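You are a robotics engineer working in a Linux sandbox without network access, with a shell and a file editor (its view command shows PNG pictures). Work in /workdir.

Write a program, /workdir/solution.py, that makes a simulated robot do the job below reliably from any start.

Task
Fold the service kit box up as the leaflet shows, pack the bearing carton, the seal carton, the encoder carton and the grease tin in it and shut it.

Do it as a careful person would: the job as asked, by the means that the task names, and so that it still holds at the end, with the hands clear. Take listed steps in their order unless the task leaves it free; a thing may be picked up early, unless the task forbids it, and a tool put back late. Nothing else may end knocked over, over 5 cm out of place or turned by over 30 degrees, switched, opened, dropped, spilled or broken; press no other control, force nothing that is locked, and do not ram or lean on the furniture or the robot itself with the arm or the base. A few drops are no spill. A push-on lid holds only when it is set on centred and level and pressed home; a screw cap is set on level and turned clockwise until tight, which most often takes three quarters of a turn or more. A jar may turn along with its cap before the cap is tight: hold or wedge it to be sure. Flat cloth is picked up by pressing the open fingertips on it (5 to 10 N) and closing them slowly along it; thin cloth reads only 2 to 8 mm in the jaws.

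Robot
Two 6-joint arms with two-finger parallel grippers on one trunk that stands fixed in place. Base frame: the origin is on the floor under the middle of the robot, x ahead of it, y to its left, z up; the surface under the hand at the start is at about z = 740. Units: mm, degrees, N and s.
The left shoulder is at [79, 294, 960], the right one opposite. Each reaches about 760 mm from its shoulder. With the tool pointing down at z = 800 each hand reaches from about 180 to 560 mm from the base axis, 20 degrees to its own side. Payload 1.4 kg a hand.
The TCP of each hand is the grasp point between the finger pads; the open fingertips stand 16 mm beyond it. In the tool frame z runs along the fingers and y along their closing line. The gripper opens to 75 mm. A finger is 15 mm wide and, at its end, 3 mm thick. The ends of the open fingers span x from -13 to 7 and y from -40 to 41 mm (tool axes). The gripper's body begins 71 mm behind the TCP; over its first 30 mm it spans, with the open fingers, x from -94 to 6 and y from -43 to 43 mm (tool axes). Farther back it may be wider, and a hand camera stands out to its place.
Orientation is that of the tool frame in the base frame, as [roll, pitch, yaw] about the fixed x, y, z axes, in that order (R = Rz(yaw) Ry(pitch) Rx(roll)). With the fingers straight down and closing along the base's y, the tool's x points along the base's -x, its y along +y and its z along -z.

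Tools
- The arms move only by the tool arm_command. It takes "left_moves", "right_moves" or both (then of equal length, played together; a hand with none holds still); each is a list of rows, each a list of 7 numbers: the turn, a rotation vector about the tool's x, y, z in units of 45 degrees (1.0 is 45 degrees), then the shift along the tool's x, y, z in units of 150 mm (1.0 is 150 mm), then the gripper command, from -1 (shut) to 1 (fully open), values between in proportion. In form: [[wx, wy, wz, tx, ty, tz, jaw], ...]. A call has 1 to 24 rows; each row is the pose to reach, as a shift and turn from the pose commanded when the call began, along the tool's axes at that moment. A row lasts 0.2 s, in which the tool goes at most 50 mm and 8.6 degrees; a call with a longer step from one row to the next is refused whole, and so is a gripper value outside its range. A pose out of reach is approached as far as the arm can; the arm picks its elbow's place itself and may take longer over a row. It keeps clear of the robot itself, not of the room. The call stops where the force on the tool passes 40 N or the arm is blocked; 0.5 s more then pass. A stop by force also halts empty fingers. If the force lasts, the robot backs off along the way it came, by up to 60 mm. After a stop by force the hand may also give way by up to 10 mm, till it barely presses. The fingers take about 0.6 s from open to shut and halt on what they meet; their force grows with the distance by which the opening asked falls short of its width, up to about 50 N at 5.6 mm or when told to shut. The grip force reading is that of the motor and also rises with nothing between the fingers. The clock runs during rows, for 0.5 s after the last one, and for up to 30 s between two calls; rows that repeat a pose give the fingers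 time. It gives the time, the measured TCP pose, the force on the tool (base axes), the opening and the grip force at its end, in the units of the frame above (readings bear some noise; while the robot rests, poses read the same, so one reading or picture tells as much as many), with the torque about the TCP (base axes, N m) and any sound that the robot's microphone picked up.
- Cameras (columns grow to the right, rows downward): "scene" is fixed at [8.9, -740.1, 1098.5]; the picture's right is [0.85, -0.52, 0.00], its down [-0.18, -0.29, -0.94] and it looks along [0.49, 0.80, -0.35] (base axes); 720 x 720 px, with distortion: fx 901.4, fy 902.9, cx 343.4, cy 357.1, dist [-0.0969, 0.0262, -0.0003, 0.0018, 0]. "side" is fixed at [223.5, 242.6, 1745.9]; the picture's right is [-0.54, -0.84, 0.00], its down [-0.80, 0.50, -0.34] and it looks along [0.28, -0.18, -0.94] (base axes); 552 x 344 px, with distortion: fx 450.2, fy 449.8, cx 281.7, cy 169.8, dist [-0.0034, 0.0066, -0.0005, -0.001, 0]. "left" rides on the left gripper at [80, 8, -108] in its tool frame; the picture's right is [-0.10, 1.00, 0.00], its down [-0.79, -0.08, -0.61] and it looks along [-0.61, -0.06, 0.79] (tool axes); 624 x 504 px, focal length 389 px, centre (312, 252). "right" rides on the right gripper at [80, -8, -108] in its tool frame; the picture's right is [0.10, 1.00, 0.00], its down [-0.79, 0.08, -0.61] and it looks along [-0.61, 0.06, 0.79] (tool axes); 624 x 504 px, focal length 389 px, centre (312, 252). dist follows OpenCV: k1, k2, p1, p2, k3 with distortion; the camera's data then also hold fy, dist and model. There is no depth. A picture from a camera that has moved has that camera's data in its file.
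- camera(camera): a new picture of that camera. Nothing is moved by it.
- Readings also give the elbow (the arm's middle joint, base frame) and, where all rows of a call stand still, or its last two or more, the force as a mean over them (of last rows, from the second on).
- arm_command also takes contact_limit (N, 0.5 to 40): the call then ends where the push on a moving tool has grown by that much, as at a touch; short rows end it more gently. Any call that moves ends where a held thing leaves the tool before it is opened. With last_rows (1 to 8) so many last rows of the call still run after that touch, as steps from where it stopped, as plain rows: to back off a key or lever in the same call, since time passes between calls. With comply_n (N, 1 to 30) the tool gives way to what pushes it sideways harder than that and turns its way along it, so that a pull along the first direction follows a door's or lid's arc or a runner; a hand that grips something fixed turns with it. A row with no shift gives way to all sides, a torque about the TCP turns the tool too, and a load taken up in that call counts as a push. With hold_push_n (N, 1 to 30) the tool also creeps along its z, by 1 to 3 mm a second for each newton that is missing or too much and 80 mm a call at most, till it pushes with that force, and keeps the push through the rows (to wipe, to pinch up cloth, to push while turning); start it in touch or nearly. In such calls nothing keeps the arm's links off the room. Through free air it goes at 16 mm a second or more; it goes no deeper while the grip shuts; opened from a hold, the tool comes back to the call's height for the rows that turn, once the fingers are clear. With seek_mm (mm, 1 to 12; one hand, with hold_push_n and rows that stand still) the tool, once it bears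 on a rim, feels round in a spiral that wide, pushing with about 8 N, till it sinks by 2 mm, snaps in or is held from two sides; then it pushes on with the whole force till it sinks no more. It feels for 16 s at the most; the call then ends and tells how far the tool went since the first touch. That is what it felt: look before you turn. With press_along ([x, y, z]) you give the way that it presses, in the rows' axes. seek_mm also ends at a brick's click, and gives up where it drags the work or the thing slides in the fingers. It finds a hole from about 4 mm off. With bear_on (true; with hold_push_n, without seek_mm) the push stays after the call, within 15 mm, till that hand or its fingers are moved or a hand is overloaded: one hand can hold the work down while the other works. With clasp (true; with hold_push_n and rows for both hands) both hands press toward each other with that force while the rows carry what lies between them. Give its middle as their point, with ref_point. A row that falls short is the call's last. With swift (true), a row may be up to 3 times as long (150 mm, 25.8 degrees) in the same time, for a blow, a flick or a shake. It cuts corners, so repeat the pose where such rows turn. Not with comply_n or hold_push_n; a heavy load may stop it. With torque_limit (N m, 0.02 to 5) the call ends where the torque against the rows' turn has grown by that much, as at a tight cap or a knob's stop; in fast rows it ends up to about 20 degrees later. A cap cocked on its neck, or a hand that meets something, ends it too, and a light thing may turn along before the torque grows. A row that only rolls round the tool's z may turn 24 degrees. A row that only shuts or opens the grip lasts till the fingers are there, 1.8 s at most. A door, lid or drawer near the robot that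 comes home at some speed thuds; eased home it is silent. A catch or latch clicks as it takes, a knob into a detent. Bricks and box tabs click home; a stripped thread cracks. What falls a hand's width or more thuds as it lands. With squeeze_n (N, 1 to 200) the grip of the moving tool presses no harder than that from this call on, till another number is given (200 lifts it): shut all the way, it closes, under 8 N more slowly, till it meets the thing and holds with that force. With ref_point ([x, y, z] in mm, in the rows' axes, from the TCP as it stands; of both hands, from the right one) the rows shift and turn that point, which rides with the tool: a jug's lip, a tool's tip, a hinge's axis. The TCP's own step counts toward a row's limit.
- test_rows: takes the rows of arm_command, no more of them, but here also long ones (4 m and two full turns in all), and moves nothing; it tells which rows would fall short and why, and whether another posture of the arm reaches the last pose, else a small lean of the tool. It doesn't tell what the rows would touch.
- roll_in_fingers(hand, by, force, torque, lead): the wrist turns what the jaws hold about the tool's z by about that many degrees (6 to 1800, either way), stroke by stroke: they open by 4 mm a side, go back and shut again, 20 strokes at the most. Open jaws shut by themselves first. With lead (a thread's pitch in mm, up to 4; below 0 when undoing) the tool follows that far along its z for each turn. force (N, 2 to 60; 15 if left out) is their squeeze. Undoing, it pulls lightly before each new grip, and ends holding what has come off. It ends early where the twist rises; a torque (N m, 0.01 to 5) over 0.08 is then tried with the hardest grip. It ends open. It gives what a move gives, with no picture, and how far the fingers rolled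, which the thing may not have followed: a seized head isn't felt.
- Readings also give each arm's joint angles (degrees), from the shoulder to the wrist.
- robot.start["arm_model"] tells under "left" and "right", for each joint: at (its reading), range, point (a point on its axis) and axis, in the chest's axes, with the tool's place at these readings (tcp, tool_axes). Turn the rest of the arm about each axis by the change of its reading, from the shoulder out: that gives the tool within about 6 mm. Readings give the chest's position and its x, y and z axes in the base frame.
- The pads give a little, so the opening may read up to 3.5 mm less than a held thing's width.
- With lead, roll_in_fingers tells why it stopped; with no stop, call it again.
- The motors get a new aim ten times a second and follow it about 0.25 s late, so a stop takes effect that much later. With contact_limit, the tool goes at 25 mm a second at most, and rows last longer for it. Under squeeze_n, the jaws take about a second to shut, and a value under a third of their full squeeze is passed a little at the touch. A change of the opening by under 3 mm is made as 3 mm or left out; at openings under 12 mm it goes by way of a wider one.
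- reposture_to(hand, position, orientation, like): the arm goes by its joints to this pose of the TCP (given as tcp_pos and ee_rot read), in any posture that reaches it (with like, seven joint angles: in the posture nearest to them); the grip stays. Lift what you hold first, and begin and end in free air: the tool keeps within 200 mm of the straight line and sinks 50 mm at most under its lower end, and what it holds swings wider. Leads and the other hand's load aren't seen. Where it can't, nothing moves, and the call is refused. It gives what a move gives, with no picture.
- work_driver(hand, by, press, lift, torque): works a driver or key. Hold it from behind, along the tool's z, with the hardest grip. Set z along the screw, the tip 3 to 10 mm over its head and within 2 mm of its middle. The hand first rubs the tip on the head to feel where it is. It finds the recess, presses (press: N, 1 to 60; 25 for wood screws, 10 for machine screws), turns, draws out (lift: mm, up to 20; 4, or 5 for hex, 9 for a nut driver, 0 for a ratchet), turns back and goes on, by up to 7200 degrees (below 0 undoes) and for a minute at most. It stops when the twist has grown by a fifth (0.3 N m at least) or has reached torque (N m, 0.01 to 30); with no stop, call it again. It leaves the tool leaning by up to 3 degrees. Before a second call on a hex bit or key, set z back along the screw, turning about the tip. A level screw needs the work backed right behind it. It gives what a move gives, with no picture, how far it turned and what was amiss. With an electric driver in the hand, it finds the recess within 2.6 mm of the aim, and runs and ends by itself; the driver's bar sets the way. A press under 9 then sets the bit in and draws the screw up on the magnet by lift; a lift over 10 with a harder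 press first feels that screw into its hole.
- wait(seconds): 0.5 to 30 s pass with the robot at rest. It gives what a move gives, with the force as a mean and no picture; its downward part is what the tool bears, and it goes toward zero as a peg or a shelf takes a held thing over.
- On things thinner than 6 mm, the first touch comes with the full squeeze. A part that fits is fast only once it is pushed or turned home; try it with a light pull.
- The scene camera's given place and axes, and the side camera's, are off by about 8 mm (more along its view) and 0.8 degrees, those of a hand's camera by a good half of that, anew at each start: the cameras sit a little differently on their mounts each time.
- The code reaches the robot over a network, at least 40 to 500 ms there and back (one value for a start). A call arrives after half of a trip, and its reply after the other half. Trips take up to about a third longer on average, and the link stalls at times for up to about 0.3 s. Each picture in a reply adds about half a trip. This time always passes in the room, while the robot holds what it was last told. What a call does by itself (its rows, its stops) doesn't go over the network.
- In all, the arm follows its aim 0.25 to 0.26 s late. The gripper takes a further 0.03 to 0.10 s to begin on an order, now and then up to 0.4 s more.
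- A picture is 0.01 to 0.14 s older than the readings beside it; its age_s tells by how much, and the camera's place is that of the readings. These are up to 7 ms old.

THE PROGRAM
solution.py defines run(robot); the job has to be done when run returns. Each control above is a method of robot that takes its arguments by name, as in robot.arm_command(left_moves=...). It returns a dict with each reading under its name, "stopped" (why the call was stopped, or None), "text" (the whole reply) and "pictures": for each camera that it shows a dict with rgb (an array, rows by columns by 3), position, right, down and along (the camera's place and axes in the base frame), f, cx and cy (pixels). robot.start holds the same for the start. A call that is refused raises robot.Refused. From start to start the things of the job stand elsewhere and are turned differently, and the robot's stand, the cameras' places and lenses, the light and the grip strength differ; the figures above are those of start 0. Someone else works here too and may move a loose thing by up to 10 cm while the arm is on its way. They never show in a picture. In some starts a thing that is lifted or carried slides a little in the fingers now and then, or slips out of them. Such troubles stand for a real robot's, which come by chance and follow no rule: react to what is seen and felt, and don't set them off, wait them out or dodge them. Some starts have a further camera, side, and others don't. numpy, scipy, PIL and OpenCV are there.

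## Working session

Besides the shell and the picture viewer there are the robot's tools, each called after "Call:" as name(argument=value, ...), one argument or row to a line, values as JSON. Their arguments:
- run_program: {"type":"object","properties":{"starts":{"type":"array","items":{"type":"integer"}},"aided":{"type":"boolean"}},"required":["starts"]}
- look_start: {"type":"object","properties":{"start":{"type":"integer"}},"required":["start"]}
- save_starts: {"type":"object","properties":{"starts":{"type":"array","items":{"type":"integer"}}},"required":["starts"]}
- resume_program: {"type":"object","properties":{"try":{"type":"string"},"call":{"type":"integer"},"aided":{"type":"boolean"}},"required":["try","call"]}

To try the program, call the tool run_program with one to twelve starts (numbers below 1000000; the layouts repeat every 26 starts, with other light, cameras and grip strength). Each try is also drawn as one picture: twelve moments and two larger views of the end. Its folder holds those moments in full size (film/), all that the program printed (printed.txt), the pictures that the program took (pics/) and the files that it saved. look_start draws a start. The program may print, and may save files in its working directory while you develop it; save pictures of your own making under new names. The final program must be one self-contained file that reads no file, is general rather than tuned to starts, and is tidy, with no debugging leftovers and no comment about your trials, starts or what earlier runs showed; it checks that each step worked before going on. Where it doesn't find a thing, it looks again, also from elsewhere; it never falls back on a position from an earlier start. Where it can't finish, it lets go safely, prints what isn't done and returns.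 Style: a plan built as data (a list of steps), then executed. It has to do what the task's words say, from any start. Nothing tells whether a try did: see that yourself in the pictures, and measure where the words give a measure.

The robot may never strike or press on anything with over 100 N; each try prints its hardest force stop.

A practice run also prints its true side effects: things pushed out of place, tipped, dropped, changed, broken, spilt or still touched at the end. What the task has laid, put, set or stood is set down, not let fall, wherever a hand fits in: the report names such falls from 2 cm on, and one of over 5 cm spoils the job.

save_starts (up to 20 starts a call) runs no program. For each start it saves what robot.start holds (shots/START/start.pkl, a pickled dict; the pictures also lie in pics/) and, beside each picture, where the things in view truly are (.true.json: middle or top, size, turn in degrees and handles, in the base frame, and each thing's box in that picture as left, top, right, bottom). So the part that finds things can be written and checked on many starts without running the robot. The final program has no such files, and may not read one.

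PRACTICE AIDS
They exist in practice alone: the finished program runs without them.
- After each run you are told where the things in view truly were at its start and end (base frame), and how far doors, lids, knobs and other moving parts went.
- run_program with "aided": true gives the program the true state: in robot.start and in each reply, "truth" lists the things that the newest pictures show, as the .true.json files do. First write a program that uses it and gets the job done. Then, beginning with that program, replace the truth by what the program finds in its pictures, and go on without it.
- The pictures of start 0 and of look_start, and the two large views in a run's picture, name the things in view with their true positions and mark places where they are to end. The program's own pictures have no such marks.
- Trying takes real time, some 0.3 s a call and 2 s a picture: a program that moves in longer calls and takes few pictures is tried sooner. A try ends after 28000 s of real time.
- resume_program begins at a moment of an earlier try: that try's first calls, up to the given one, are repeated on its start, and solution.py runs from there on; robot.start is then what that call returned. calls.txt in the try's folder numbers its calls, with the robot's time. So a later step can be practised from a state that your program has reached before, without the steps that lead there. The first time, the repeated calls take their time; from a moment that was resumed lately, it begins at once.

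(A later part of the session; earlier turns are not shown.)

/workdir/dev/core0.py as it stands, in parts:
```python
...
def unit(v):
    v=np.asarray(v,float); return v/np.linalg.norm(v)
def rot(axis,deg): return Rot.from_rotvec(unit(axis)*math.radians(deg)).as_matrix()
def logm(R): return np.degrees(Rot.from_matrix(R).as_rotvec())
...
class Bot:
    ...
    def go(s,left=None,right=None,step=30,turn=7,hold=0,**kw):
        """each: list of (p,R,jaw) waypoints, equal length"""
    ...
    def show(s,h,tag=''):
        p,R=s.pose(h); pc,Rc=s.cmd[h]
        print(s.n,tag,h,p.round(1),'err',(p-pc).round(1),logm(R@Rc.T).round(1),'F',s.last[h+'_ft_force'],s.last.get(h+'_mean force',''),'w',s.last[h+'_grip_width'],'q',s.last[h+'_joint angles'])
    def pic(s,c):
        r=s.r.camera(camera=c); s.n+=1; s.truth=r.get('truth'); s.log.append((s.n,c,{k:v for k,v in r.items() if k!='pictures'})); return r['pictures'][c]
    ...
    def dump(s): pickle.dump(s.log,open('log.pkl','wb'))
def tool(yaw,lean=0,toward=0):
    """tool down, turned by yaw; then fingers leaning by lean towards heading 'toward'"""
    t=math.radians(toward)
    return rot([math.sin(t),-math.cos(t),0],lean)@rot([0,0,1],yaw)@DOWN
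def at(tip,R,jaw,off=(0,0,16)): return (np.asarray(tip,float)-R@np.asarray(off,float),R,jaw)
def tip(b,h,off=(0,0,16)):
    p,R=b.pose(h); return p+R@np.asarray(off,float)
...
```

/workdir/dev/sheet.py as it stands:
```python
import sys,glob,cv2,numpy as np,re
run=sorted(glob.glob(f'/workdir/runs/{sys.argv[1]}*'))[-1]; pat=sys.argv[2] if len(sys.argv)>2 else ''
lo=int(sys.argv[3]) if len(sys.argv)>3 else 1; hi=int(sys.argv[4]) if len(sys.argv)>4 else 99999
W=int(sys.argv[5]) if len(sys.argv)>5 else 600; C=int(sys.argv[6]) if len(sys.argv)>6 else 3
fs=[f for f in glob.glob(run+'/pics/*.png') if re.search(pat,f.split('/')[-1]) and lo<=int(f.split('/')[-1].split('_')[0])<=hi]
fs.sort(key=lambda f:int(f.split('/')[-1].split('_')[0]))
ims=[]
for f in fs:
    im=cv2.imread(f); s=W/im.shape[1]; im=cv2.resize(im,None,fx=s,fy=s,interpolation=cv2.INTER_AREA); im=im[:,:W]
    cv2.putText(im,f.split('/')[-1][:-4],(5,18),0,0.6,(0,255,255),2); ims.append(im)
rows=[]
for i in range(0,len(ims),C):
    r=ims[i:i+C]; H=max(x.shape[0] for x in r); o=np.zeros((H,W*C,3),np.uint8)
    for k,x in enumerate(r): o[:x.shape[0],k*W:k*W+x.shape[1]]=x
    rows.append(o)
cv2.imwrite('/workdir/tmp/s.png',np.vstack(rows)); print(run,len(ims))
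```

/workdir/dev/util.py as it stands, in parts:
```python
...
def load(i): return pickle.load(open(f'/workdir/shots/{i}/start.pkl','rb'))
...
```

View /workdir/tmp/s.png

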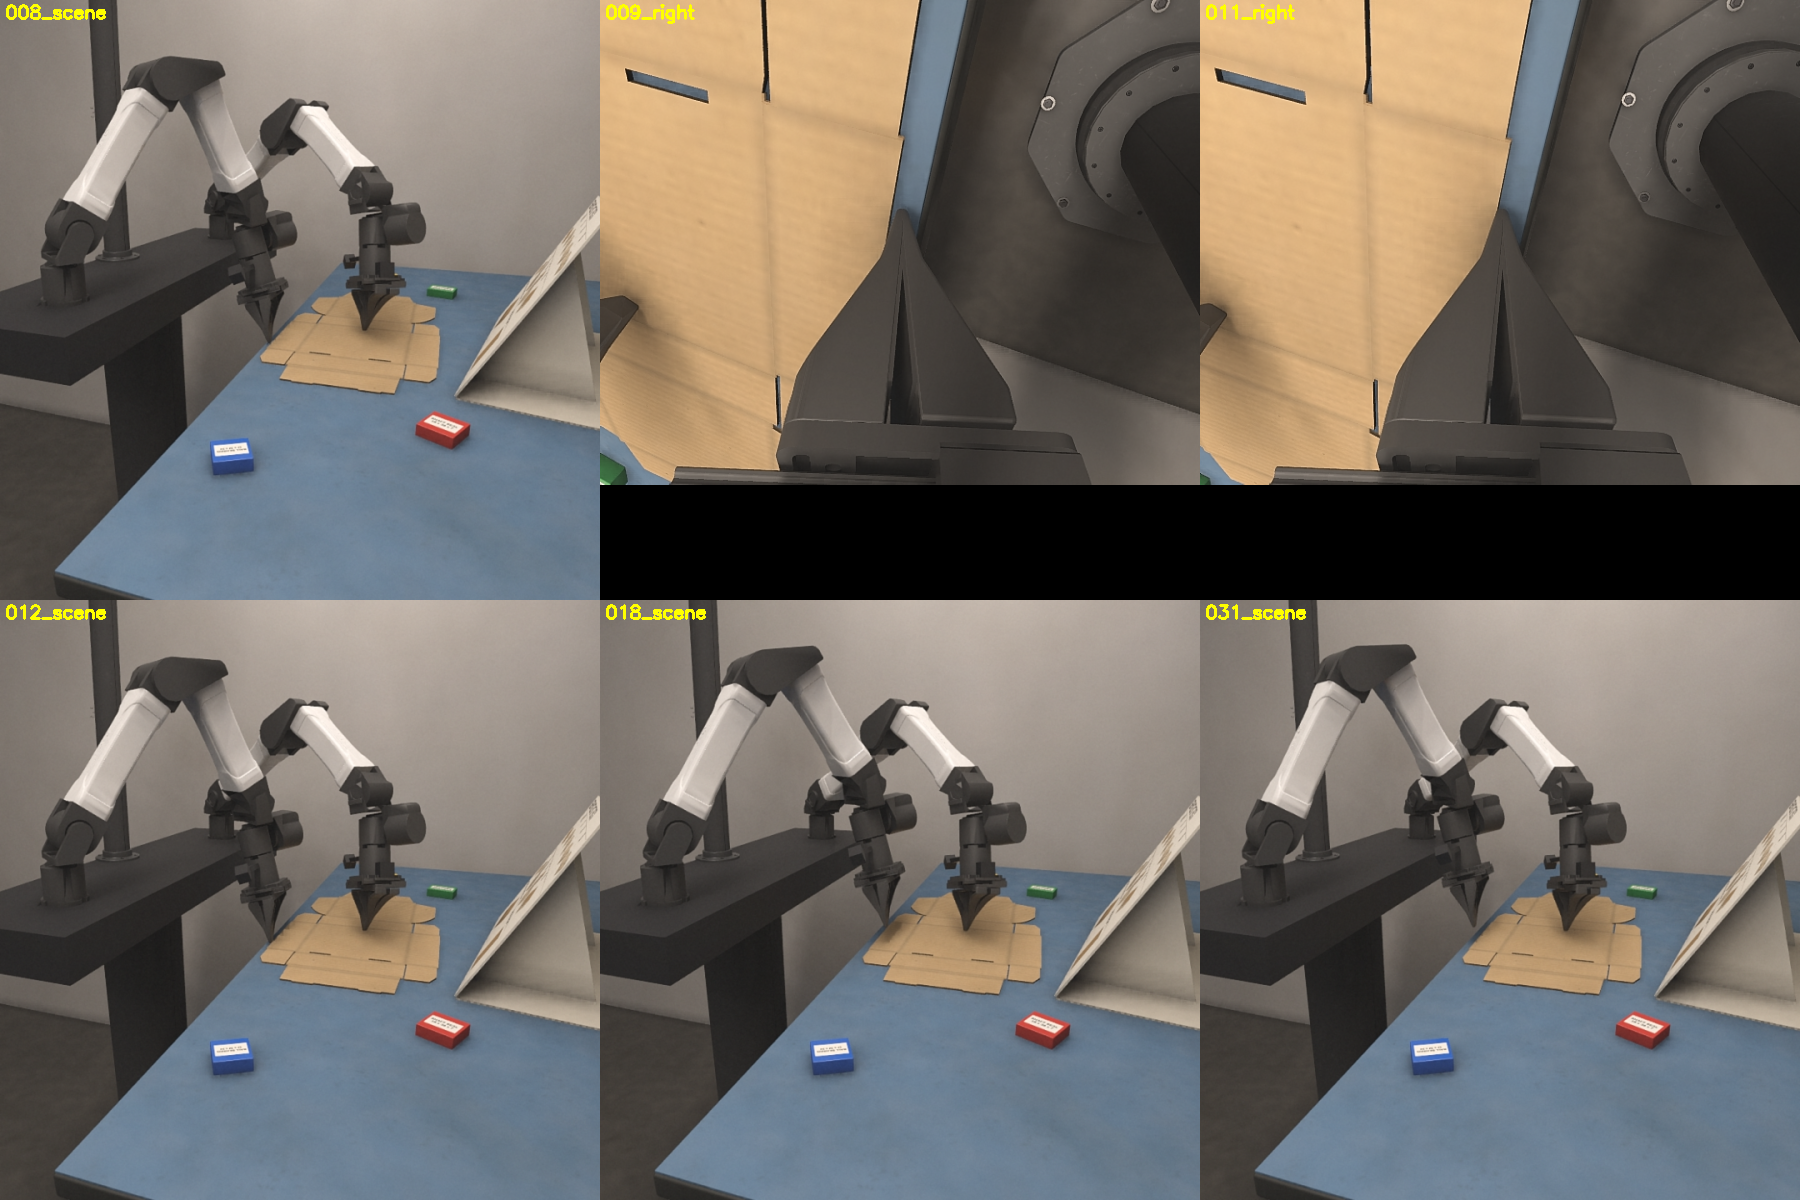

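```bash
cd /workdir; head -12 runs/005_start25/printed.txt; python3 - <<'E'
import pickle
L=pickle.load(open('/workdir/runs/005_start25/log.pkl','rb'))
for l in L:
    if l[0] in (8,11,12,20,22): print(l[0],[x for x in l[2]['text'].split('\n') if not any(k in x for k in('chest','elbow','angles','finger','grip_w','torque'))])
E
```

```text
   stopped: stopped in row 3 (left hand): the force on the tool changed by as much as was asked; the commanded pose now lies on the row's line, as far along as the tool got
2 touch left [456.8  29.4 779.8] err [0. 0. 0.] [0. 0. 0.] F [1.1, -1.6, -0.4]  w 0.0 q [32.5, 50.2, 0.0, 78.7, 34.9, 78.3, -25.6]
3 press left [459.7  22.7 765.2] err [  2.9  -6.7 -14.6] [-0.3  0.1  0. ] F [-4.8, 2.1, 1.7] [-5.87, 4.52, 2.17] w 0.0 q [32.9, 52.9, 0.0, 77.3, 33.4, 78.2, -25.1]
   stopped: stopped in row 7 (right hand): the force on the tool changed by as much as was asked; the commanded pose now lies on the row's line, as far along as the tool got
5 touch right [292.3 -56.6 759.5] err [0. 0. 0.] [0. 0. 0.] F [0.2, 2.2, 0.8]  w 0.0 q [58.6, 32.4, 0.0, 121.8, 14.8, 107.1, -32.8]
8 push right [297.4 -58.9 759.1] err [-13.6  -0.9   1.6] [-0.2  2.7  0.7] F [-6.2, -1.0, 4.5]  w 0.0 q [56.7, 33.0, 0.0, 120.0, 17.3, 104.4, -35.3]
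10   [([458.0, -29.0, 741.0], 0.0, 0)]
11 arc10 right [302.2 -62.9 761.9] err [-9.6 -4.9 -6.1] [-0.7  2.6  0.1] F [-2.3, -0.7, -0.1]  w 0.0 q [55.8, 32.7, 0.0, 119.5, 18.3, 104.6, -35.6]
11   [([461.0, -31.0, 741.0], 1.0, 0)]
12 arc20 right [309.2 -58.9 771.4] err [-4.8 -0.9 -4.9] [0.1 1.3 0.2] F [-0.7, -1.0, -1.5]  w 0.0 q [55.4, 31.6, 0.0, 118.8, 18.6, 105.2, -36.2]
12   [([461.0, -31.0, 741.0], 1.0, 0)]
13 arc35 right [317.2 -58.5 783.7] err [-2.7 -0.5 -3.9] [0.1 1.  0.3] F [-2.0, -1.1, 0.1]  w 0.0 q [54.6, 30.3, 0.0, 117.2, 21.1, 105.2, -37.2]
8 ['time: 16.4', 'left_tcp_pos: [460.1, 21.6, 763.8]', 'left_ee_rot: [-176.4, 19.1, 121.1]', 'left_ft_force: [-3.6, 4.2, 7.5]', 'left_still pressing with: 12', 'right_tcp_pos: [297.4, -58.9, 759.1]', 'right_ee_rot: [-162.7, -0.2, -89.3]', 'right_ft_force: [-6.2, -1.0, 4.5]', "right joints allow a turn about the tool's z of: [160.0, -80.0]"]
11 ['time: 18.3', 'left_tcp_pos: [461.9, 20.4, 763.8]', 'left_ee_rot: [-176.6, 19.5, 121.1]', 'left_ft_force: [-3.0, 3.5, 6.9]', 'left_still pressing with: 12', 'right_tcp_pos: [302.2, -62.9, 761.9]', 'right_ee_rot: [-162.6, -0.7, -89.9]', 'right_ft_force: [-2.3, -0.7, -0.1]', "right joints allow a turn about the tool's z of: [160.0, -80.0]"]
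12 ['time: 19.6', 'left_tcp_pos: [461.9, 20.4, 763.8]', 'left_ee_rot: [-176.6, 19.5, 121.1]', 'left_ft_force: [-2.6, 3.9, 8.4]', 'left_still pressing with: 12', 'right_tcp_pos: [309.2, -58.9, 771.4]', 'right_ee_rot: [-161.3, 0.1, -89.8]', 'right_ft_force: [-0.7, -1.0, -1.5]', "right joints allow a turn about the tool's z of: [160.0, -80.0]"]
20 ['time: 32.2', 'left_tcp_pos: [462.0, 20.2, 763.8]', 'left_ee_rot: [-176.7, 19.5, 121.1]', 'left_ft_force: [-3.7, 3.9, 8.1]', 'left_still pressing with: 12', 'right_tcp_pos: [371.5, -58.4, 795.6]', 'right_ee_rot: [-159.8, -0.1, -90.0]', 'right_ft_force: [-4.0, -4.4, 1.1]', 'right hand out of reach, approached as far as the arm can: row 10 (row 10: the arm would meet the other arm; short by 5.0 mm and 0.0 degrees)', "right joints allow a turn about the tool's z of: [0.0, -70.0]"]
22 ['time: 37.2', 'left_tcp_pos: [462.0, 20.2, 763.8]', 'left_ee_rot: [-176.7, 19.5, 121.0]', 'left_ft_force: [-3.3, 4.0, 7.7]', 'left_still pressing with: 12', 'right_tcp_pos: [372.6, -59.3, 795.7]', 'right_ee_rot: [-159.7, 0.0, -90.0]', 'right_ft_force: [-1.3, -0.9, 1.4]', 'right hand out of reach, approached as far as the arm can: row 12 (row 12: the arm would meet the other arm; short by 8.0 mm and 0.0 degrees)', "right joints allow a turn about the tool's z of: [0.0, -70.0]"]
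```

```bash
cd /workdir; cat > dev/kin0.py <<'E'
from core0 import *
IDX=[0,1,3,4,5,6]
class Kin:
    def __init__(s,m,chest=(0,0,960)):
        s.q0=np.array(m['at'])[IDX]; s.lim=np.array(m['range'])[IDX]; s.P=np.array(m['point'])[IDX]+chest; s.A=np.array([unit(a) for a in np.array(m['axis'])[IDX]])
        s.tcp=np.array(m['tcp'])+chest; u,_,v=np.linalg.svd(np.array(m['tool_axes']).T); s.R=u@v
    def fk(s,q):
        R=np.eye(3); t=np.zeros(3); P=[];A=[]
        for i in range(6):
            P.append(R@s.P[i]+t); A.append(R@s.A[i]); Ri=rot(s.A[i],q[i]-s.q0[i]); t=t+R@(s.P[i]-Ri@s.P[i]); R=R@Ri
        return R@s.tcp+t,R@s.R,np.array(P),np.array(A)
    def jac(s,q,pt=None):
        p,R,P,A=s.fk(q); pt=p if pt is None else pt
        return np.vstack([np.cross(A,pt-P).T,A.T])
    def ik(s,p,R,q):
        q=np.array(q,float)
        for _ in range(30):
            p1,R1,P,A=s.fk(q); e=np.r_[p-p1,np.radians(logm(R@R1.T))]
            J=np.vstack([np.cross(A,p1-P).T,A.T]); d=np.degrees(np.linalg.solve(J,e)); q+=d*min(1,20/abs(d).max())
            if abs(d).max()<1e-3: break
        return q
E
python3 - <<'E'
import sys; sys.path.insert(0,'/workdir/dev')
from util import *; from kin0 import *
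np.set_printoptions(precision=2,suppress=True,linewidth=170)
s=load(25); K={h:Kin(s['arm_model'][h]) for h in('left','right')}
for h in K:
    p,R,P,A=K[h].fk([0,0,90,90,90,0]); print(h,p,R,P,A,sep='\n')
L=pickle.load(open('/workdir/runs/005_start25/log.pkl','rb'))
for n,c,r in L:
    if isinstance(c,dict) and 'right' in c and not r['stopped']:
        k=K['right']; q=np.array(r['right_joint angles'])[IDX]; qc=k.ik(*c['right'][:2],q)
        qm=k.ik(np.array(r['right_tcp_pos']),Rot.from_euler('xyz',r['right_ee_rot'],degrees=True).as_matrix(),q)
        J=k.jac(q); J[:3]/=1000; tau=J.T@np.r_[r['right_ft_force'],r['right_wrist_torque']]
        print(n,'dq',qm-qc,'tau',tau,'qm-q',qm-q)
E
```

```text
left
[ 280.99  300.06 1043.7 ]
[[-1. -0.  0.]
 [-0.  1. -0.]
 [-0. -0. -1.]]
[[  60.    300.    919.1 ]
 [  80.01  299.95  960.  ]
 [  79.98  300.   1224.01]
 [ 325.04  300.02 1284.03]
 [ 364.51  300.02 1210.04]
 [ 324.96  300.04 1174.73]]
[[ 0.  0. -1.]
 [-0.  1.  0.]
 [-0.  1.  0.]
 [-0.  1.  0.]
 [ 1.  0.  0.]
 [-0.  0.  1.]]
right
[ 281.   -299.97 1043.72]
[[-1.  0.  0.]
 [ 0.  1. -0.]
 [-0. -0. -1.]]
[[  60.   -300.    919.1 ]
 [  79.94 -299.96  960.  ]
 [  80.04 -300.02 1223.96]
 [ 325.03 -300.04 1283.96]
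 [ 364.5  -300.04 1210.02]
 [ 325.03 -300.03 1174.66]]
[[ 0.  0.  1.]
 [-0.  1.  0.]
 [-0.  1.  0.]
 [-0.  1. -0.]
 [-1.  0. -0.]
 [ 0. -0. -1.]]
4 dq [ 0.14 -0.27 -0.16  0.21 -0.02  0.58] tau [ 0.03 -0.33 -0.24 -0.03  0.02 -0.04] qm-q [-0.04  0.05 -0.05  0.02 -0.06 -0.02]
8 dq [ 0.85 -1.07  0.5   2.4  -2.06  0.56] tau [ 1.23 -0.57  1.02  0.95 -0.38  0.24] qm-q [-0.02 -0.02 -0.08  0.08 -0.02  0.01]
11 dq [ 0.06  0.44  0.46  1.22 -1.73  0.31] tau [ 0.4   0.38  0.78  0.41 -0.26  0.09] qm-q [-0.01  0.08 -0.02 -0.    0.09 -0.05]
12 dq [ 0.06  0.39  0.42 -0.13 -1.13  0.09] tau [-0.07  0.72  0.79  0.31 -0.18  0.05] qm-q [ 0.09 -0.05  0.02  0.05  0.02  0.03]
13 dq [-0.08  0.36  0.25 -0.16 -0.93 -0.2 ] tau [ 0.17  0.29  0.77  0.43 -0.16  0.13] qm-q [-0.04 -0.05  0.08 -0.07  0.06 -0.07]
14 dq [ 0.1   0.34  0.28 -0.14 -0.65  0.03] tau [ 0.55  0.81 -0.09 -0.43 -0.46  0.09] qm-q [-0.01  0.02  0.    0.06  0.11  0.01]
16 dq [-0.06 -0.19  0.26 -0.33 -0.22 -0.12] tau [-0.39  0.46  1.57  0.97  0.12  0.18] qm-q [ 0.06  0.03 -0.02  0.04  0.09  0.05]
17 dq [-0.44  0.39 -0.23  0.38 -0.48 -0.68] tau [-0.04 -0.1  -0.65 -0.42 -0.04 -0.1 ] qm-q [-0.06  0.02 -0.06  0.08 -0.06 -0.09]
18 dq [ 0.03 -0.22  0.37 -0.31  0.13 -0.11] tau [-0.02  0.03 -0.26 -0.23  0.02  0.01] qm-q [-0.04  0.03  0.01  0.04 -0.07 -0.05]
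19 dq [-0.17  0.28  0.01  0.32 -0.43 -0.4 ] tau [ 0.28 -0.37 -1.18 -0.67 -0.1  -0.17] qm-q [ 0.02  0.01 -0.01  0.02 -0.   -0.01]
20 dq [ 0.44 -0.58  0.78 -0.16  0.31  0.39] tau [-0.45  0.5   1.96  1.25  0.21  0.21] qm-q [-0.03  0.08 -0.14  0.11  0.02  0.04]
21 dq [ 0.4  -0.1   0.92 -0.05 -0.32  0.17] tau [-0.27  0.5  -0.63 -0.68 -0.08 -0.12] qm-q [-0.02  0.02 -0.    0.05  0.   -0.03]
22 dq [ 1.32 -1.8   2.89 -0.97  0.53  1.26] tau [ 0.04 -0.32  0.23  0.26  0.1   0.03] qm-q [-0.04 -0.02  0.02 -0.06 -0.02  0.03]
23 dq [ 1.22 -0.85  1.84  0.1  -0.11  1.01] tau [ 0.2  -0.13 -0.63 -0.4  -0.09 -0.09] qm-q [ 0.01 -0.03  0.01  0.    0.01 -0.1 ]
```

```bash
cd /workdir; cat > dev/exp0.py <<'E'
KP=np.array([80,80,80,20,10,10.])
def lean_on(b,h,pose,f,off=(0,0,16)):
    k=b.K[h]; p,R,j=pose
    q=k.ik(p,R,np.array(b.last[h+'_joint angles'])[IDX]); J=k.jac(q,p+R@np.asarray(off,float))[:3]/1000
    p2,R2,_,_=k.fk(q+np.degrees(J.T@np.asarray(f,float)/KP)); return p2,R2,j
def land(b,h,xy,R,jaw,f=3,off=(0,0,16)):
    b.go(**{h:[at([*xy,810],R,jaw,off),at([*xy,755],R,jaw,off)]})
    b.go(**{h:[lean_on(b,h,at([*xy,738],R,jaw,off),[0,0,-f],off)]},step=5,hold=2); b.show(h,'land'); t=tip(b,h,off); print('   tip',t.round(1)); return t
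def setup(robot):
    b=Bot(robot); b.K={h:Kin(robot.start['arm_model'][h]) for h in('left','right')}; return b
def ang(b,name):
    for t in b.truth:
        if t['name']=='service kit box '+name: return t['now']
def boxat(b):
    for t in b.truth:
        if t['name']=='service kit box': return t['centre'],t['yaw'],t['tilt']
E
cat > dev/mk0.sh <<'E'
cd /workdir; (cat dev/core0.py; tail -n +2 dev/kin0.py; cat dev/exp0.py; cat) > solution.py
E
bash dev/mk0.sh <<'E'
def lift(b,name,sgn,R,jaw,off,push,y):
    b.pic('scene')
    c=boxat(b)[0]; hx=c[0]+sgn*91.5; h='right'
    t=land(b,h,(hx+sgn*66,y),R,jaw,1.5,off); z=t[2]
    b.go(right=[lean_on(b,h,at([hx+sgn*53,y,z],R,jaw,off),[-sgn*push,0,-1],off)],step=4,hold=1); t=tip(b,h,off); print('edge',(t-[hx,0,z]).round(1),b.last['right_mean force'] if 'right_mean force' in b.last else '',boxat(b))
    L=abs(t[0]-hx)
    for th in (3,6,10,20,35,50):
        a=math.radians(th); r=np.array([sgn*math.cos(a),0,math.sin(a)])
        b.go(right=[lean_on(b,h,at(np.array([hx,y,z])+L*r,R,jaw,off),-push*r,off)],step=2,hold=1)
        print('   th',th,'tip',(tip(b,h,off)-[hx,0,z]).round(1),'F',b.last['right_ft_force'],'angle',ang(b,name),boxat(b))
        if th in(20,): b.pic('scene')
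    b.go(right=[at([hx+sgn*80,y,z+45],R,jaw,off)],hold=1); print(' released',ang(b,name))
    return ang(b,name)
def run(robot):
    b=setup(robot)
    cx,cy=391,-77
    RL=tool(-60,30,-70)
    t=land(b,'left',(cx,cy+55),RL,0)
    b.go(left=[lean_on(b,'left',at(t,RL,0),[0,0,-20])],step=8,hold=3); b.show('left','hold'); print(tip(b,'left'))
    print('V1'); a=lift(b,'left side',-1,tool(90,0,0),0,(0,3,16),5,cy-40)
    if a<2: print('V2'); lift(b,'left side',-1,tool(90,15,0),0,(0,3,16),5,cy-40)
    b.go(right=[at([cx,cy-120,830],tool(45),0)])
    print('V3'); a=lift(b,'right side',1,tool(0,5,0),0,(6,0,16),5,cy-50)
    b.pic('scene')
    b.dump()
E
```

```text
(no output)
```

Call:
run_program(
  starts=[17],
  aided=true,
)

```text
start 17: the program ran to its end; ended at 69 s after 42 calls; force stops 0; side effects: sk box is still touched; picture: runs/006_start17/film.png
truly, at the start (base frame, mm): service kit box middle [391.0, -77.0, 741.0], turned 0.0 degrees; bearing carton middle [302.0, -438.0, 748.0], turned 109.0 degrees; service kit box inside top [391.0, -75.0, 743.0], turned 0.0 degrees; seal carton middle [438.0, -441.0, 748.0], turned -105.0 degrees; encoder carton middle [551.0, 367.0, 749.0], turned 67.0 degrees; grease tin middle [265.0, 311.0, 749.0], turned 45.0 degrees; service kit box left back ear middle [273.0, 31.0, 741.0], turned to 0.0 degrees (shut 90.0, open 0.0); service kit box left lid wing middle [284.0, 138.0, 741.0], turned to 0.0 degrees (shut 90.0, open 0.0); service kit box back wall middle [391.0, 31.0, 741.0], turned to -0.0 degrees (shut 90.0, open 0.0); service kit box left side middle [272.0, -76.0, 741.0], turned to 0.0 degrees (shut 90.0, open 0.0); service kit box lid middle [391.0, 134.0, 741.0], turned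 to 0.0 degrees (shut 90.0, open 0.0); service kit box left front ear middle [272.0, -184.0, 741.0], turned to -0.0 degrees (shut 90.0, open 0.0); service kit box front wall middle [390.0, -185.0, 741.0], turned to -0.0 degrees (shut 90.0, open 0.0); service kit box wall top middle [390.0, -215.0, 741.0], turned to -0.0 degrees (shut 90.0, open 0.0); service kit box inner wall middle [390.0, -244.0, 741.0], turned to -0.0 degrees (shut 90.0, open 0.0); service kit box lid flap middle [391.0, 233.0, 741.0], turned to 0.0 degrees (shut 90.0, open 0.0)
truly, at the end (base frame, mm): service kit box middle [392.0, -77.0, 741.0], turned 0.0 degrees; bearing carton middle [302.0, -438.0, 748.0], turned 109.0 degrees; service kit box inside top [392.0, -75.0, 743.0], turned 0.0 degrees; seal carton middle [438.0, -441.0, 748.0], turned -105.0 degrees; encoder carton middle [551.0, 367.0, 749.0], turned 67.0 degrees; grease tin middle [265.0, 311.0, 749.0], turned 45.0 degrees; service kit box back wall middle [391.0, 31.0, 741.0], turned to 0.1 degrees (shut 90.0, open 0.0); service kit box right back ear middle [509.0, 31.0, 742.0], turned to 0.1 degrees (shut 90.0, open 0.0); service kit box left back ear middle [273.0, 30.0, 742.0], turned to 0.1 degrees (shut 90.0, open 0.0); service kit box right side middle [510.0, -77.0, 742.0], turned to 0.1 degrees (shut 90.0, open 0.0); service kit box left side middle [273.0, -77.0, 742.0], turned to 1.1 degrees (shut 90.0, open 0.0); service kit box lid middle [391.0, 134.0, 742.0], turned to -0.1 degrees (shut 90.0, open 0.0); service kit box right front ear middle [510.0, -184.0, 742.0], turned to -0.0 degrees (shut 90.0, open 0.0); service kit box front wall middle [392.0, -185.0, 742.0], turned to -0.0 degrees (shut 90.0, open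 0.0); service kit box right lid wing middle [499.0, 138.0, 742.0], turned to -0.0 degrees (shut 90.0, open 0.0); service kit box left lid wing middle [284.0, 137.0, 742.0], turned to -0.0 degrees (shut 90.0, open 0.0)
truly, parts that move: service kit box left back ear turns from 90 (shut) to 0 (open) degrees: 0 at the start, 0 to 0.1 on the way, 0.1 at the end; service kit box left lid wing turns from 90 (shut) to 0 (open) degrees: 0 at the start, 0 to 0 on the way, -0 at the end; service kit box back wall turns from 90 (shut) to 0 (open) degrees: -0 at the start, -0 to 0.1 on the way, 0.1 at the end; service kit box left side turns from 90 (shut) to 0 (open) degrees: 0 at the start, 0 to 3.5 on the way, 1.1 at the end; service kit box lid turns from 90 (shut) to 0 (open) degrees: 0 at the start, -0.1 to 0 on the way, -0.1 at the end; service kit box left front ear turns from 90 (shut) to 0 (open) degrees: -0 at the start, -0 to -0 on the way, -0 at the end; service kit box front wall turns from 90 (shut) to 0 (open) degrees: -0 at the start, -0 to -0 on the way, -0 at the end; service kit box wall top turns from 90 (shut) to 0 (open) degrees: -0 at the start, -0 to -0 on the way, -0 at the end
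-0.8, -0.2, 4.3] [-1.49, -0.42, 5.35] w 0.0 q [52.0, 25.3, 0.0, 131.3, 23.1, 89.8, -37.8]
   tip [ 232.4 -117.9  741. ]
edge [ -52.6 -117.4    1.5]  ([391.0, -77.0, 741.0], 0.0, 0)
   th 3 tip [ -52.6 -117.6    2.7] F [-4.2, -0.1, -0.6] angle 2.7 ([391.0, -77.0, 741.0], 0.0, 0)
   th 6 tip [ -52.4 -117.7    3.8] F [-4.3, 0.0, -2.1] angle 3.5 ([391.0, -77.0, 741.0], 0.0, 0)
   th 10 tip [ -32.2 -113.1   11.9] F [0.2, 0.8, -0.8] angle 0.9 ([391.0, -77.0, 741.0], 0.0, 0)
   th 20 tip [ -30.3 -112.5   17.9] F [-0.1, -0.1, 0.0] angle 0.9 ([391.0, -77.0, 741.0], 0.0, 0)
   th 35 tip [ -26.7 -114.    29.7] F [0.4, 1.0, -0.7] angle 0.9 ([391.0, -77.0, 741.0], 0.0, 0)
   th 50 tip [ -21.6 -117.3   37.7] F [-2.4, -1.9, -0.2] angle 0.9 ([391.0, -77.0, 741.0], 0.0, 0)
 released 0.9
V2
18 land right [ 229.4 -117.4  756.6] err [-0.7  0.4  4.1] [ 0.2 -0.   0.1] F [-1.9, -1.8, 5.2] [-1.37, -1.71, 5.79] w 0.0 q [60.5, 21.6, 0.0, 140.3, 10.8, 102.4, -30.4]
   tip [ 230.5 -117.3  740.4]
edge [ -51.3 -120.9    1.3]  ([391.0, -77.0, 741.0], 0.0, 0)
   th 3 tip [ -51.2 -121.     1.7] F [-4.0, 0.4, -1.8] angle 1.1 ([391.0, -77.0, 741.0], 0.0, 0)
   th 6 tip [ -35.9 -115.3   10.7] F [0.5, 1.0, -0.1] angle 1.1 ([391.0, -77.0, 741.0], 0.0, 0)
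   th 10 tip [ -33.5 -112.9   14.3] F [-1.1, -0.4, -1.0] angle 1.1 ([391.0, -77.0, 741.0], 0.0, 0)
   th 20 tip [ -31.7 -112.3   21.4] F [-0.3, 0.9, -0.8] angle 1.1 ([391.0, -77.0, 741.0], 0.0, 0)
   th 35 tip [ -30.3 -116.1   30.9] F [0.3, 1.5, -1.7] angle 1.1 ([391.0, -77.0, 741.0], 0.0, 0)
   th 50 tip [ -26.5 -118.4   36.7] F [-0.5, 0.0, -0.6] angle 1.1 ([391.0, -77.0, 741.0], 0.0, 0)
 released 1.1
V3
31 land right [ 516.4 -144.6  803.7] err [-25.3 -13.2  55.7] [-0.3  1.1  8.3] F [3.2, 1.9, 0.2] [7.84, 2.89, -0.62] w 0.0 q [18.2, 65.9, 0.0, 42.8, 68.2, 91.0, 10.0]
   tip [ 511.4 -145.5  787.4]
edge [   1.4 -145.5   45.7]  ([392.0, -77.0, 741.0], 0.0, 0)
   th 3 tip [ -47.8 -152.5   50.4] F [2.6, 0.2, 0.3] angle 0.1 ([392.0, -77.0, 741.0], 0.0, 0)
   th 6 tip [ -48.6 -152.7   50.1] F [-0.2, -0.5, 0.1] angle 0.1 ([392.0, -77.0, 741.0], 0.0, 0)
   th 10 tip [ -47.9 -152.7   49.4] F [2.5, 0.4, 0.7] angle 0.1 ([392.0, -77.0, 741.0], 0.0, 0)
   th 20 tip [ -47.5 -151.8   50.6] F [-0.3, -0.3, 0.0] angle 0.1 ([392.0, -77.0, 741.0], 0.0, 0)
   th 35 tip [ -46.4 -153.    49.1] F [-1.4, -0.2, -0.4] angle 0.1 ([392.0, -77.0, 741.0], 0.0, 0)
   th 50 tip [ -44.8 -153.3   45.5] F [-1.2, -0.8, 0.2] angle 0.1 ([392.0, -77.0, 741.0], 0.0, 0)
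 released 0.1
```

```bash
cd /workdir; head -20 runs/006*/printed.txt; python3 dev/sheet.py 006
```

```text
2 land left [387.1 -13.3 763.7] err [ 5.5 -6.4 22.3] [-1.5 -1.4 -0.1] F [-2.9, 1.8, 10.7] [-3.17, 2.62, 10.2] w 0.0 q [40.2, 40.8, 0.0, 103.6, 9.2, 75.9, -16.4]
   tip [389.9 -20.7 749.8]
3 hold left [386.  -10.9 760.2] err [ 46.4 -50.9  58.9] [-11.1  -8.8  -0.5] F [1.2, -1.4, 19.9] [0.5, -1.05, 20.58] w 0.0 q [40.1, 41.0, 0.0, 104.1, 8.8, 76.2, -16.4]
[388.77561587 -18.23225103 746.25245357]
V1
6 land right [ 235.4 -118.   757. ] err [ 0.1 -0.4  4.4] [ 0.3 -0.3 -0.1] F [-0.8, -0.2, 4.3] [-1.49, -0.42, 5.35] w 0.0 q [52.0, 25.3, 0.0, 131.3, 23.1, 89.8, -37.8]
   tip [ 232.4 -117.9  741. ]
edge [ -52.6 -117.4    1.5]  ([391.0, -77.0, 741.0], 0.0, 0)
   th 3 tip [ -52.6 -117.6    2.7] F [-4.2, -0.1, -0.6] angle 2.7 ([391.0, -77.0, 741.0], 0.0, 0)
   th 6 tip [ -52.4 -117.7    3.8] F [-4.3, 0.0, -2.1] angle 3.5 ([391.0, -77.0, 741.0], 0.0, 0)
   th 10 tip [ -32.2 -113.1   11.9] F [0.2, 0.8, -0.8] angle 0.9 ([391.0, -77.0, 741.0], 0.0, 0)
   th 20 tip [ -30.3 -112.5   17.9] F [-0.1, -0.1, 0.0] angle 0.9 ([391.0, -77.0, 741.0], 0.0, 0)
   th 35 tip [ -26.7 -114.    29.7] F [0.4, 1.0, -0.7] angle 0.9 ([391.0, -77.0, 741.0], 0.0, 0)
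   th 50 tip [ -21.6 -117.3   37.7] F [-2.4, -1.9, -0.2] angle 0.9 ([391.0, -77.0, 741.0], 0.0, 0)
 released 0.9
V2
18 land right [ 229.4 -117.4  756.6] err [-0.7  0.4  4.1] [ 0.2 -0.   0.1] F [-1.9, -1.8, 5.2] [-1.37, -1.71, 5.79] w 0.0 q [60.5, 21.6, 0.0, 140.3, 10.8, 102.4, -30.4]
   tip [ 230.5 -117.3  740.4]
edge [ -51.3 -120.9    1.3]  ([391.0, -77.0, 741.0], 0.0, 0)
   th 3 tip [ -51.2 -121.     1.7] F [-4.0, 0.4, -1.8] angle 1.1 ([391.0, -77.0, 741.0], 0.0, 0)
/workdir/runs/006_start17 7
```

View /workdir/tmp/s.png

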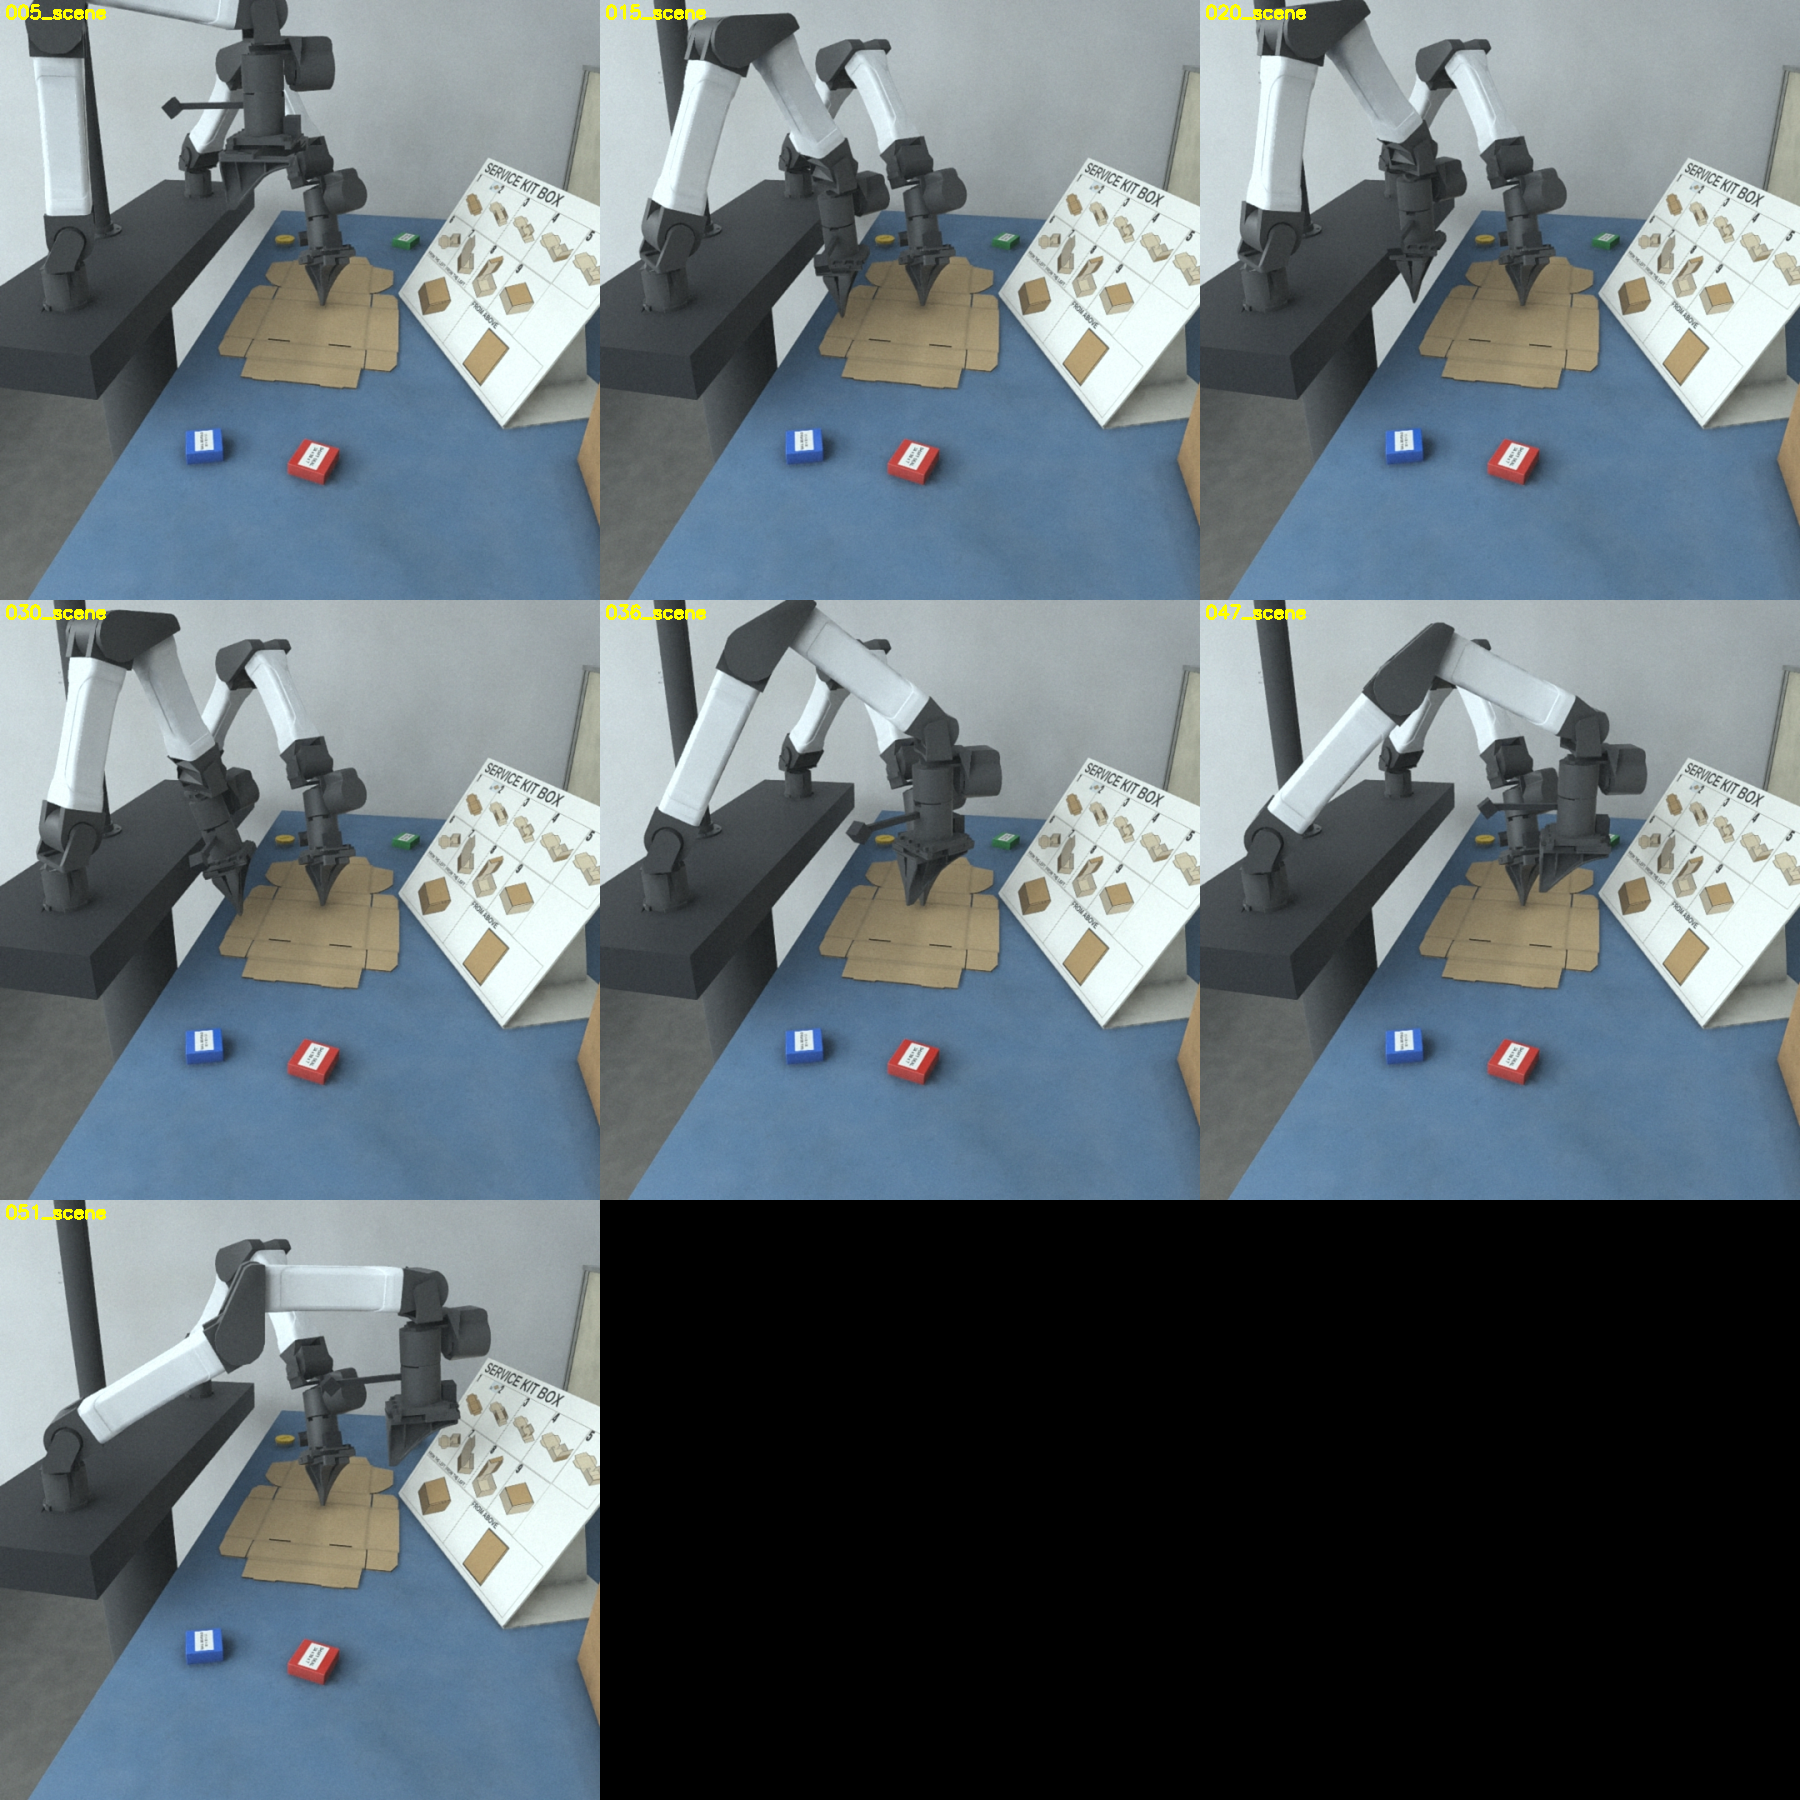

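```bash
cd /workdir; bash dev/mk0.sh <<'E'
def lift(b,name,sgn,R,jaw,off,push,y):
    b.pic('scene')
    c=boxat(b)[0]; hx=c[0]+sgn*91.5; h='right'
    t=land(b,h,(hx+sgn*66,y),R,jaw,1.5,off); z=t[2]
    b.go(right=[lean_on(b,h,at([hx+sgn*53,y,z],R,jaw,off),[-sgn*push,0,-1],off)],step=4,hold=1); t=tip(b,h,off); print('edge',(t-[hx,0,z]).round(1),boxat(b))
    L=abs(t[0]-hx)
    for th in (3,6,10,14,20,28,35,50):
        a=math.radians(th); r=np.array([sgn*math.cos(a),0,math.sin(a)])
        b.go(right=[lean_on(b,h,at(np.array([hx,y,z])+L*r,R,jaw,off),-push*r,off)],step=2,hold=2)
        print('   th',th,'tip',(tip(b,h,off)-[hx,y,z]).round(1),'F',b.last['right_mean force'],'angle',ang(b,name),boxat(b))
        if th in(20,): b.pic('scene'); b.pic('right')
        if th>8 and ang(b,name)<2.5: break
    b.go(right=[at([hx+sgn*70,y,z+25],R,jaw,off)],hold=1); print(' released',ang(b,name))
    return ang(b,name),hx,z
def run(robot):
    b=setup(robot)
    cx,cy=391,-77
    RL=tool(-60,30,-70)
    t=land(b,'left',(cx,cy+55),RL,0)
    b.go(left=[lean_on(b,'left',at(t,RL,0),[0,0,-28])],step=8,hold=3); b.show('left','hold'); print(tip(b,'left'))
    print('V1'); R=tool(90,8,0); off=(0,-37.5,16); y=cy-55
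    print(R@np.array(off))
    a,hx,z=lift(b,'left side',-1,R,75,off,10,y)
    if a>5:
        R=tool(90,10,0); off=(0,3,16)
        b.go(right=[at([hx-70,y,z+70],R,75,(0,-37.5,16)),at([hx-70,y,z+70],R,0,off),at([hx-70,y,z+10],R,0,off)])
        for dx,dz in ((-25,25),(-15,35),(0,35),(10,35),(20,35),(30,35),(40,35)):
            b.go(right=[at([hx-45,y,z+dz-15],R,0,off),at([hx+dx,y,z+dz],R,0,off)],step=6,hold=3)
            print('   dx',dx,'tip',(tip(b,'right',off)-[hx,y,z]).round(1),'F',b.last['right_mean force'],'angle',ang(b,'left side'),boxat(b))
            b.go(right=[at([hx-55,y,z+15],R,0,off)],step=10); print('      back',ang(b,'left side'))
        for k in range(3): b.go(right=[(None,None,None)],hold=23); print(ang(b,'left side'))
    b.pic('scene')
    b.dump()
E
```

```text
(no output)
```

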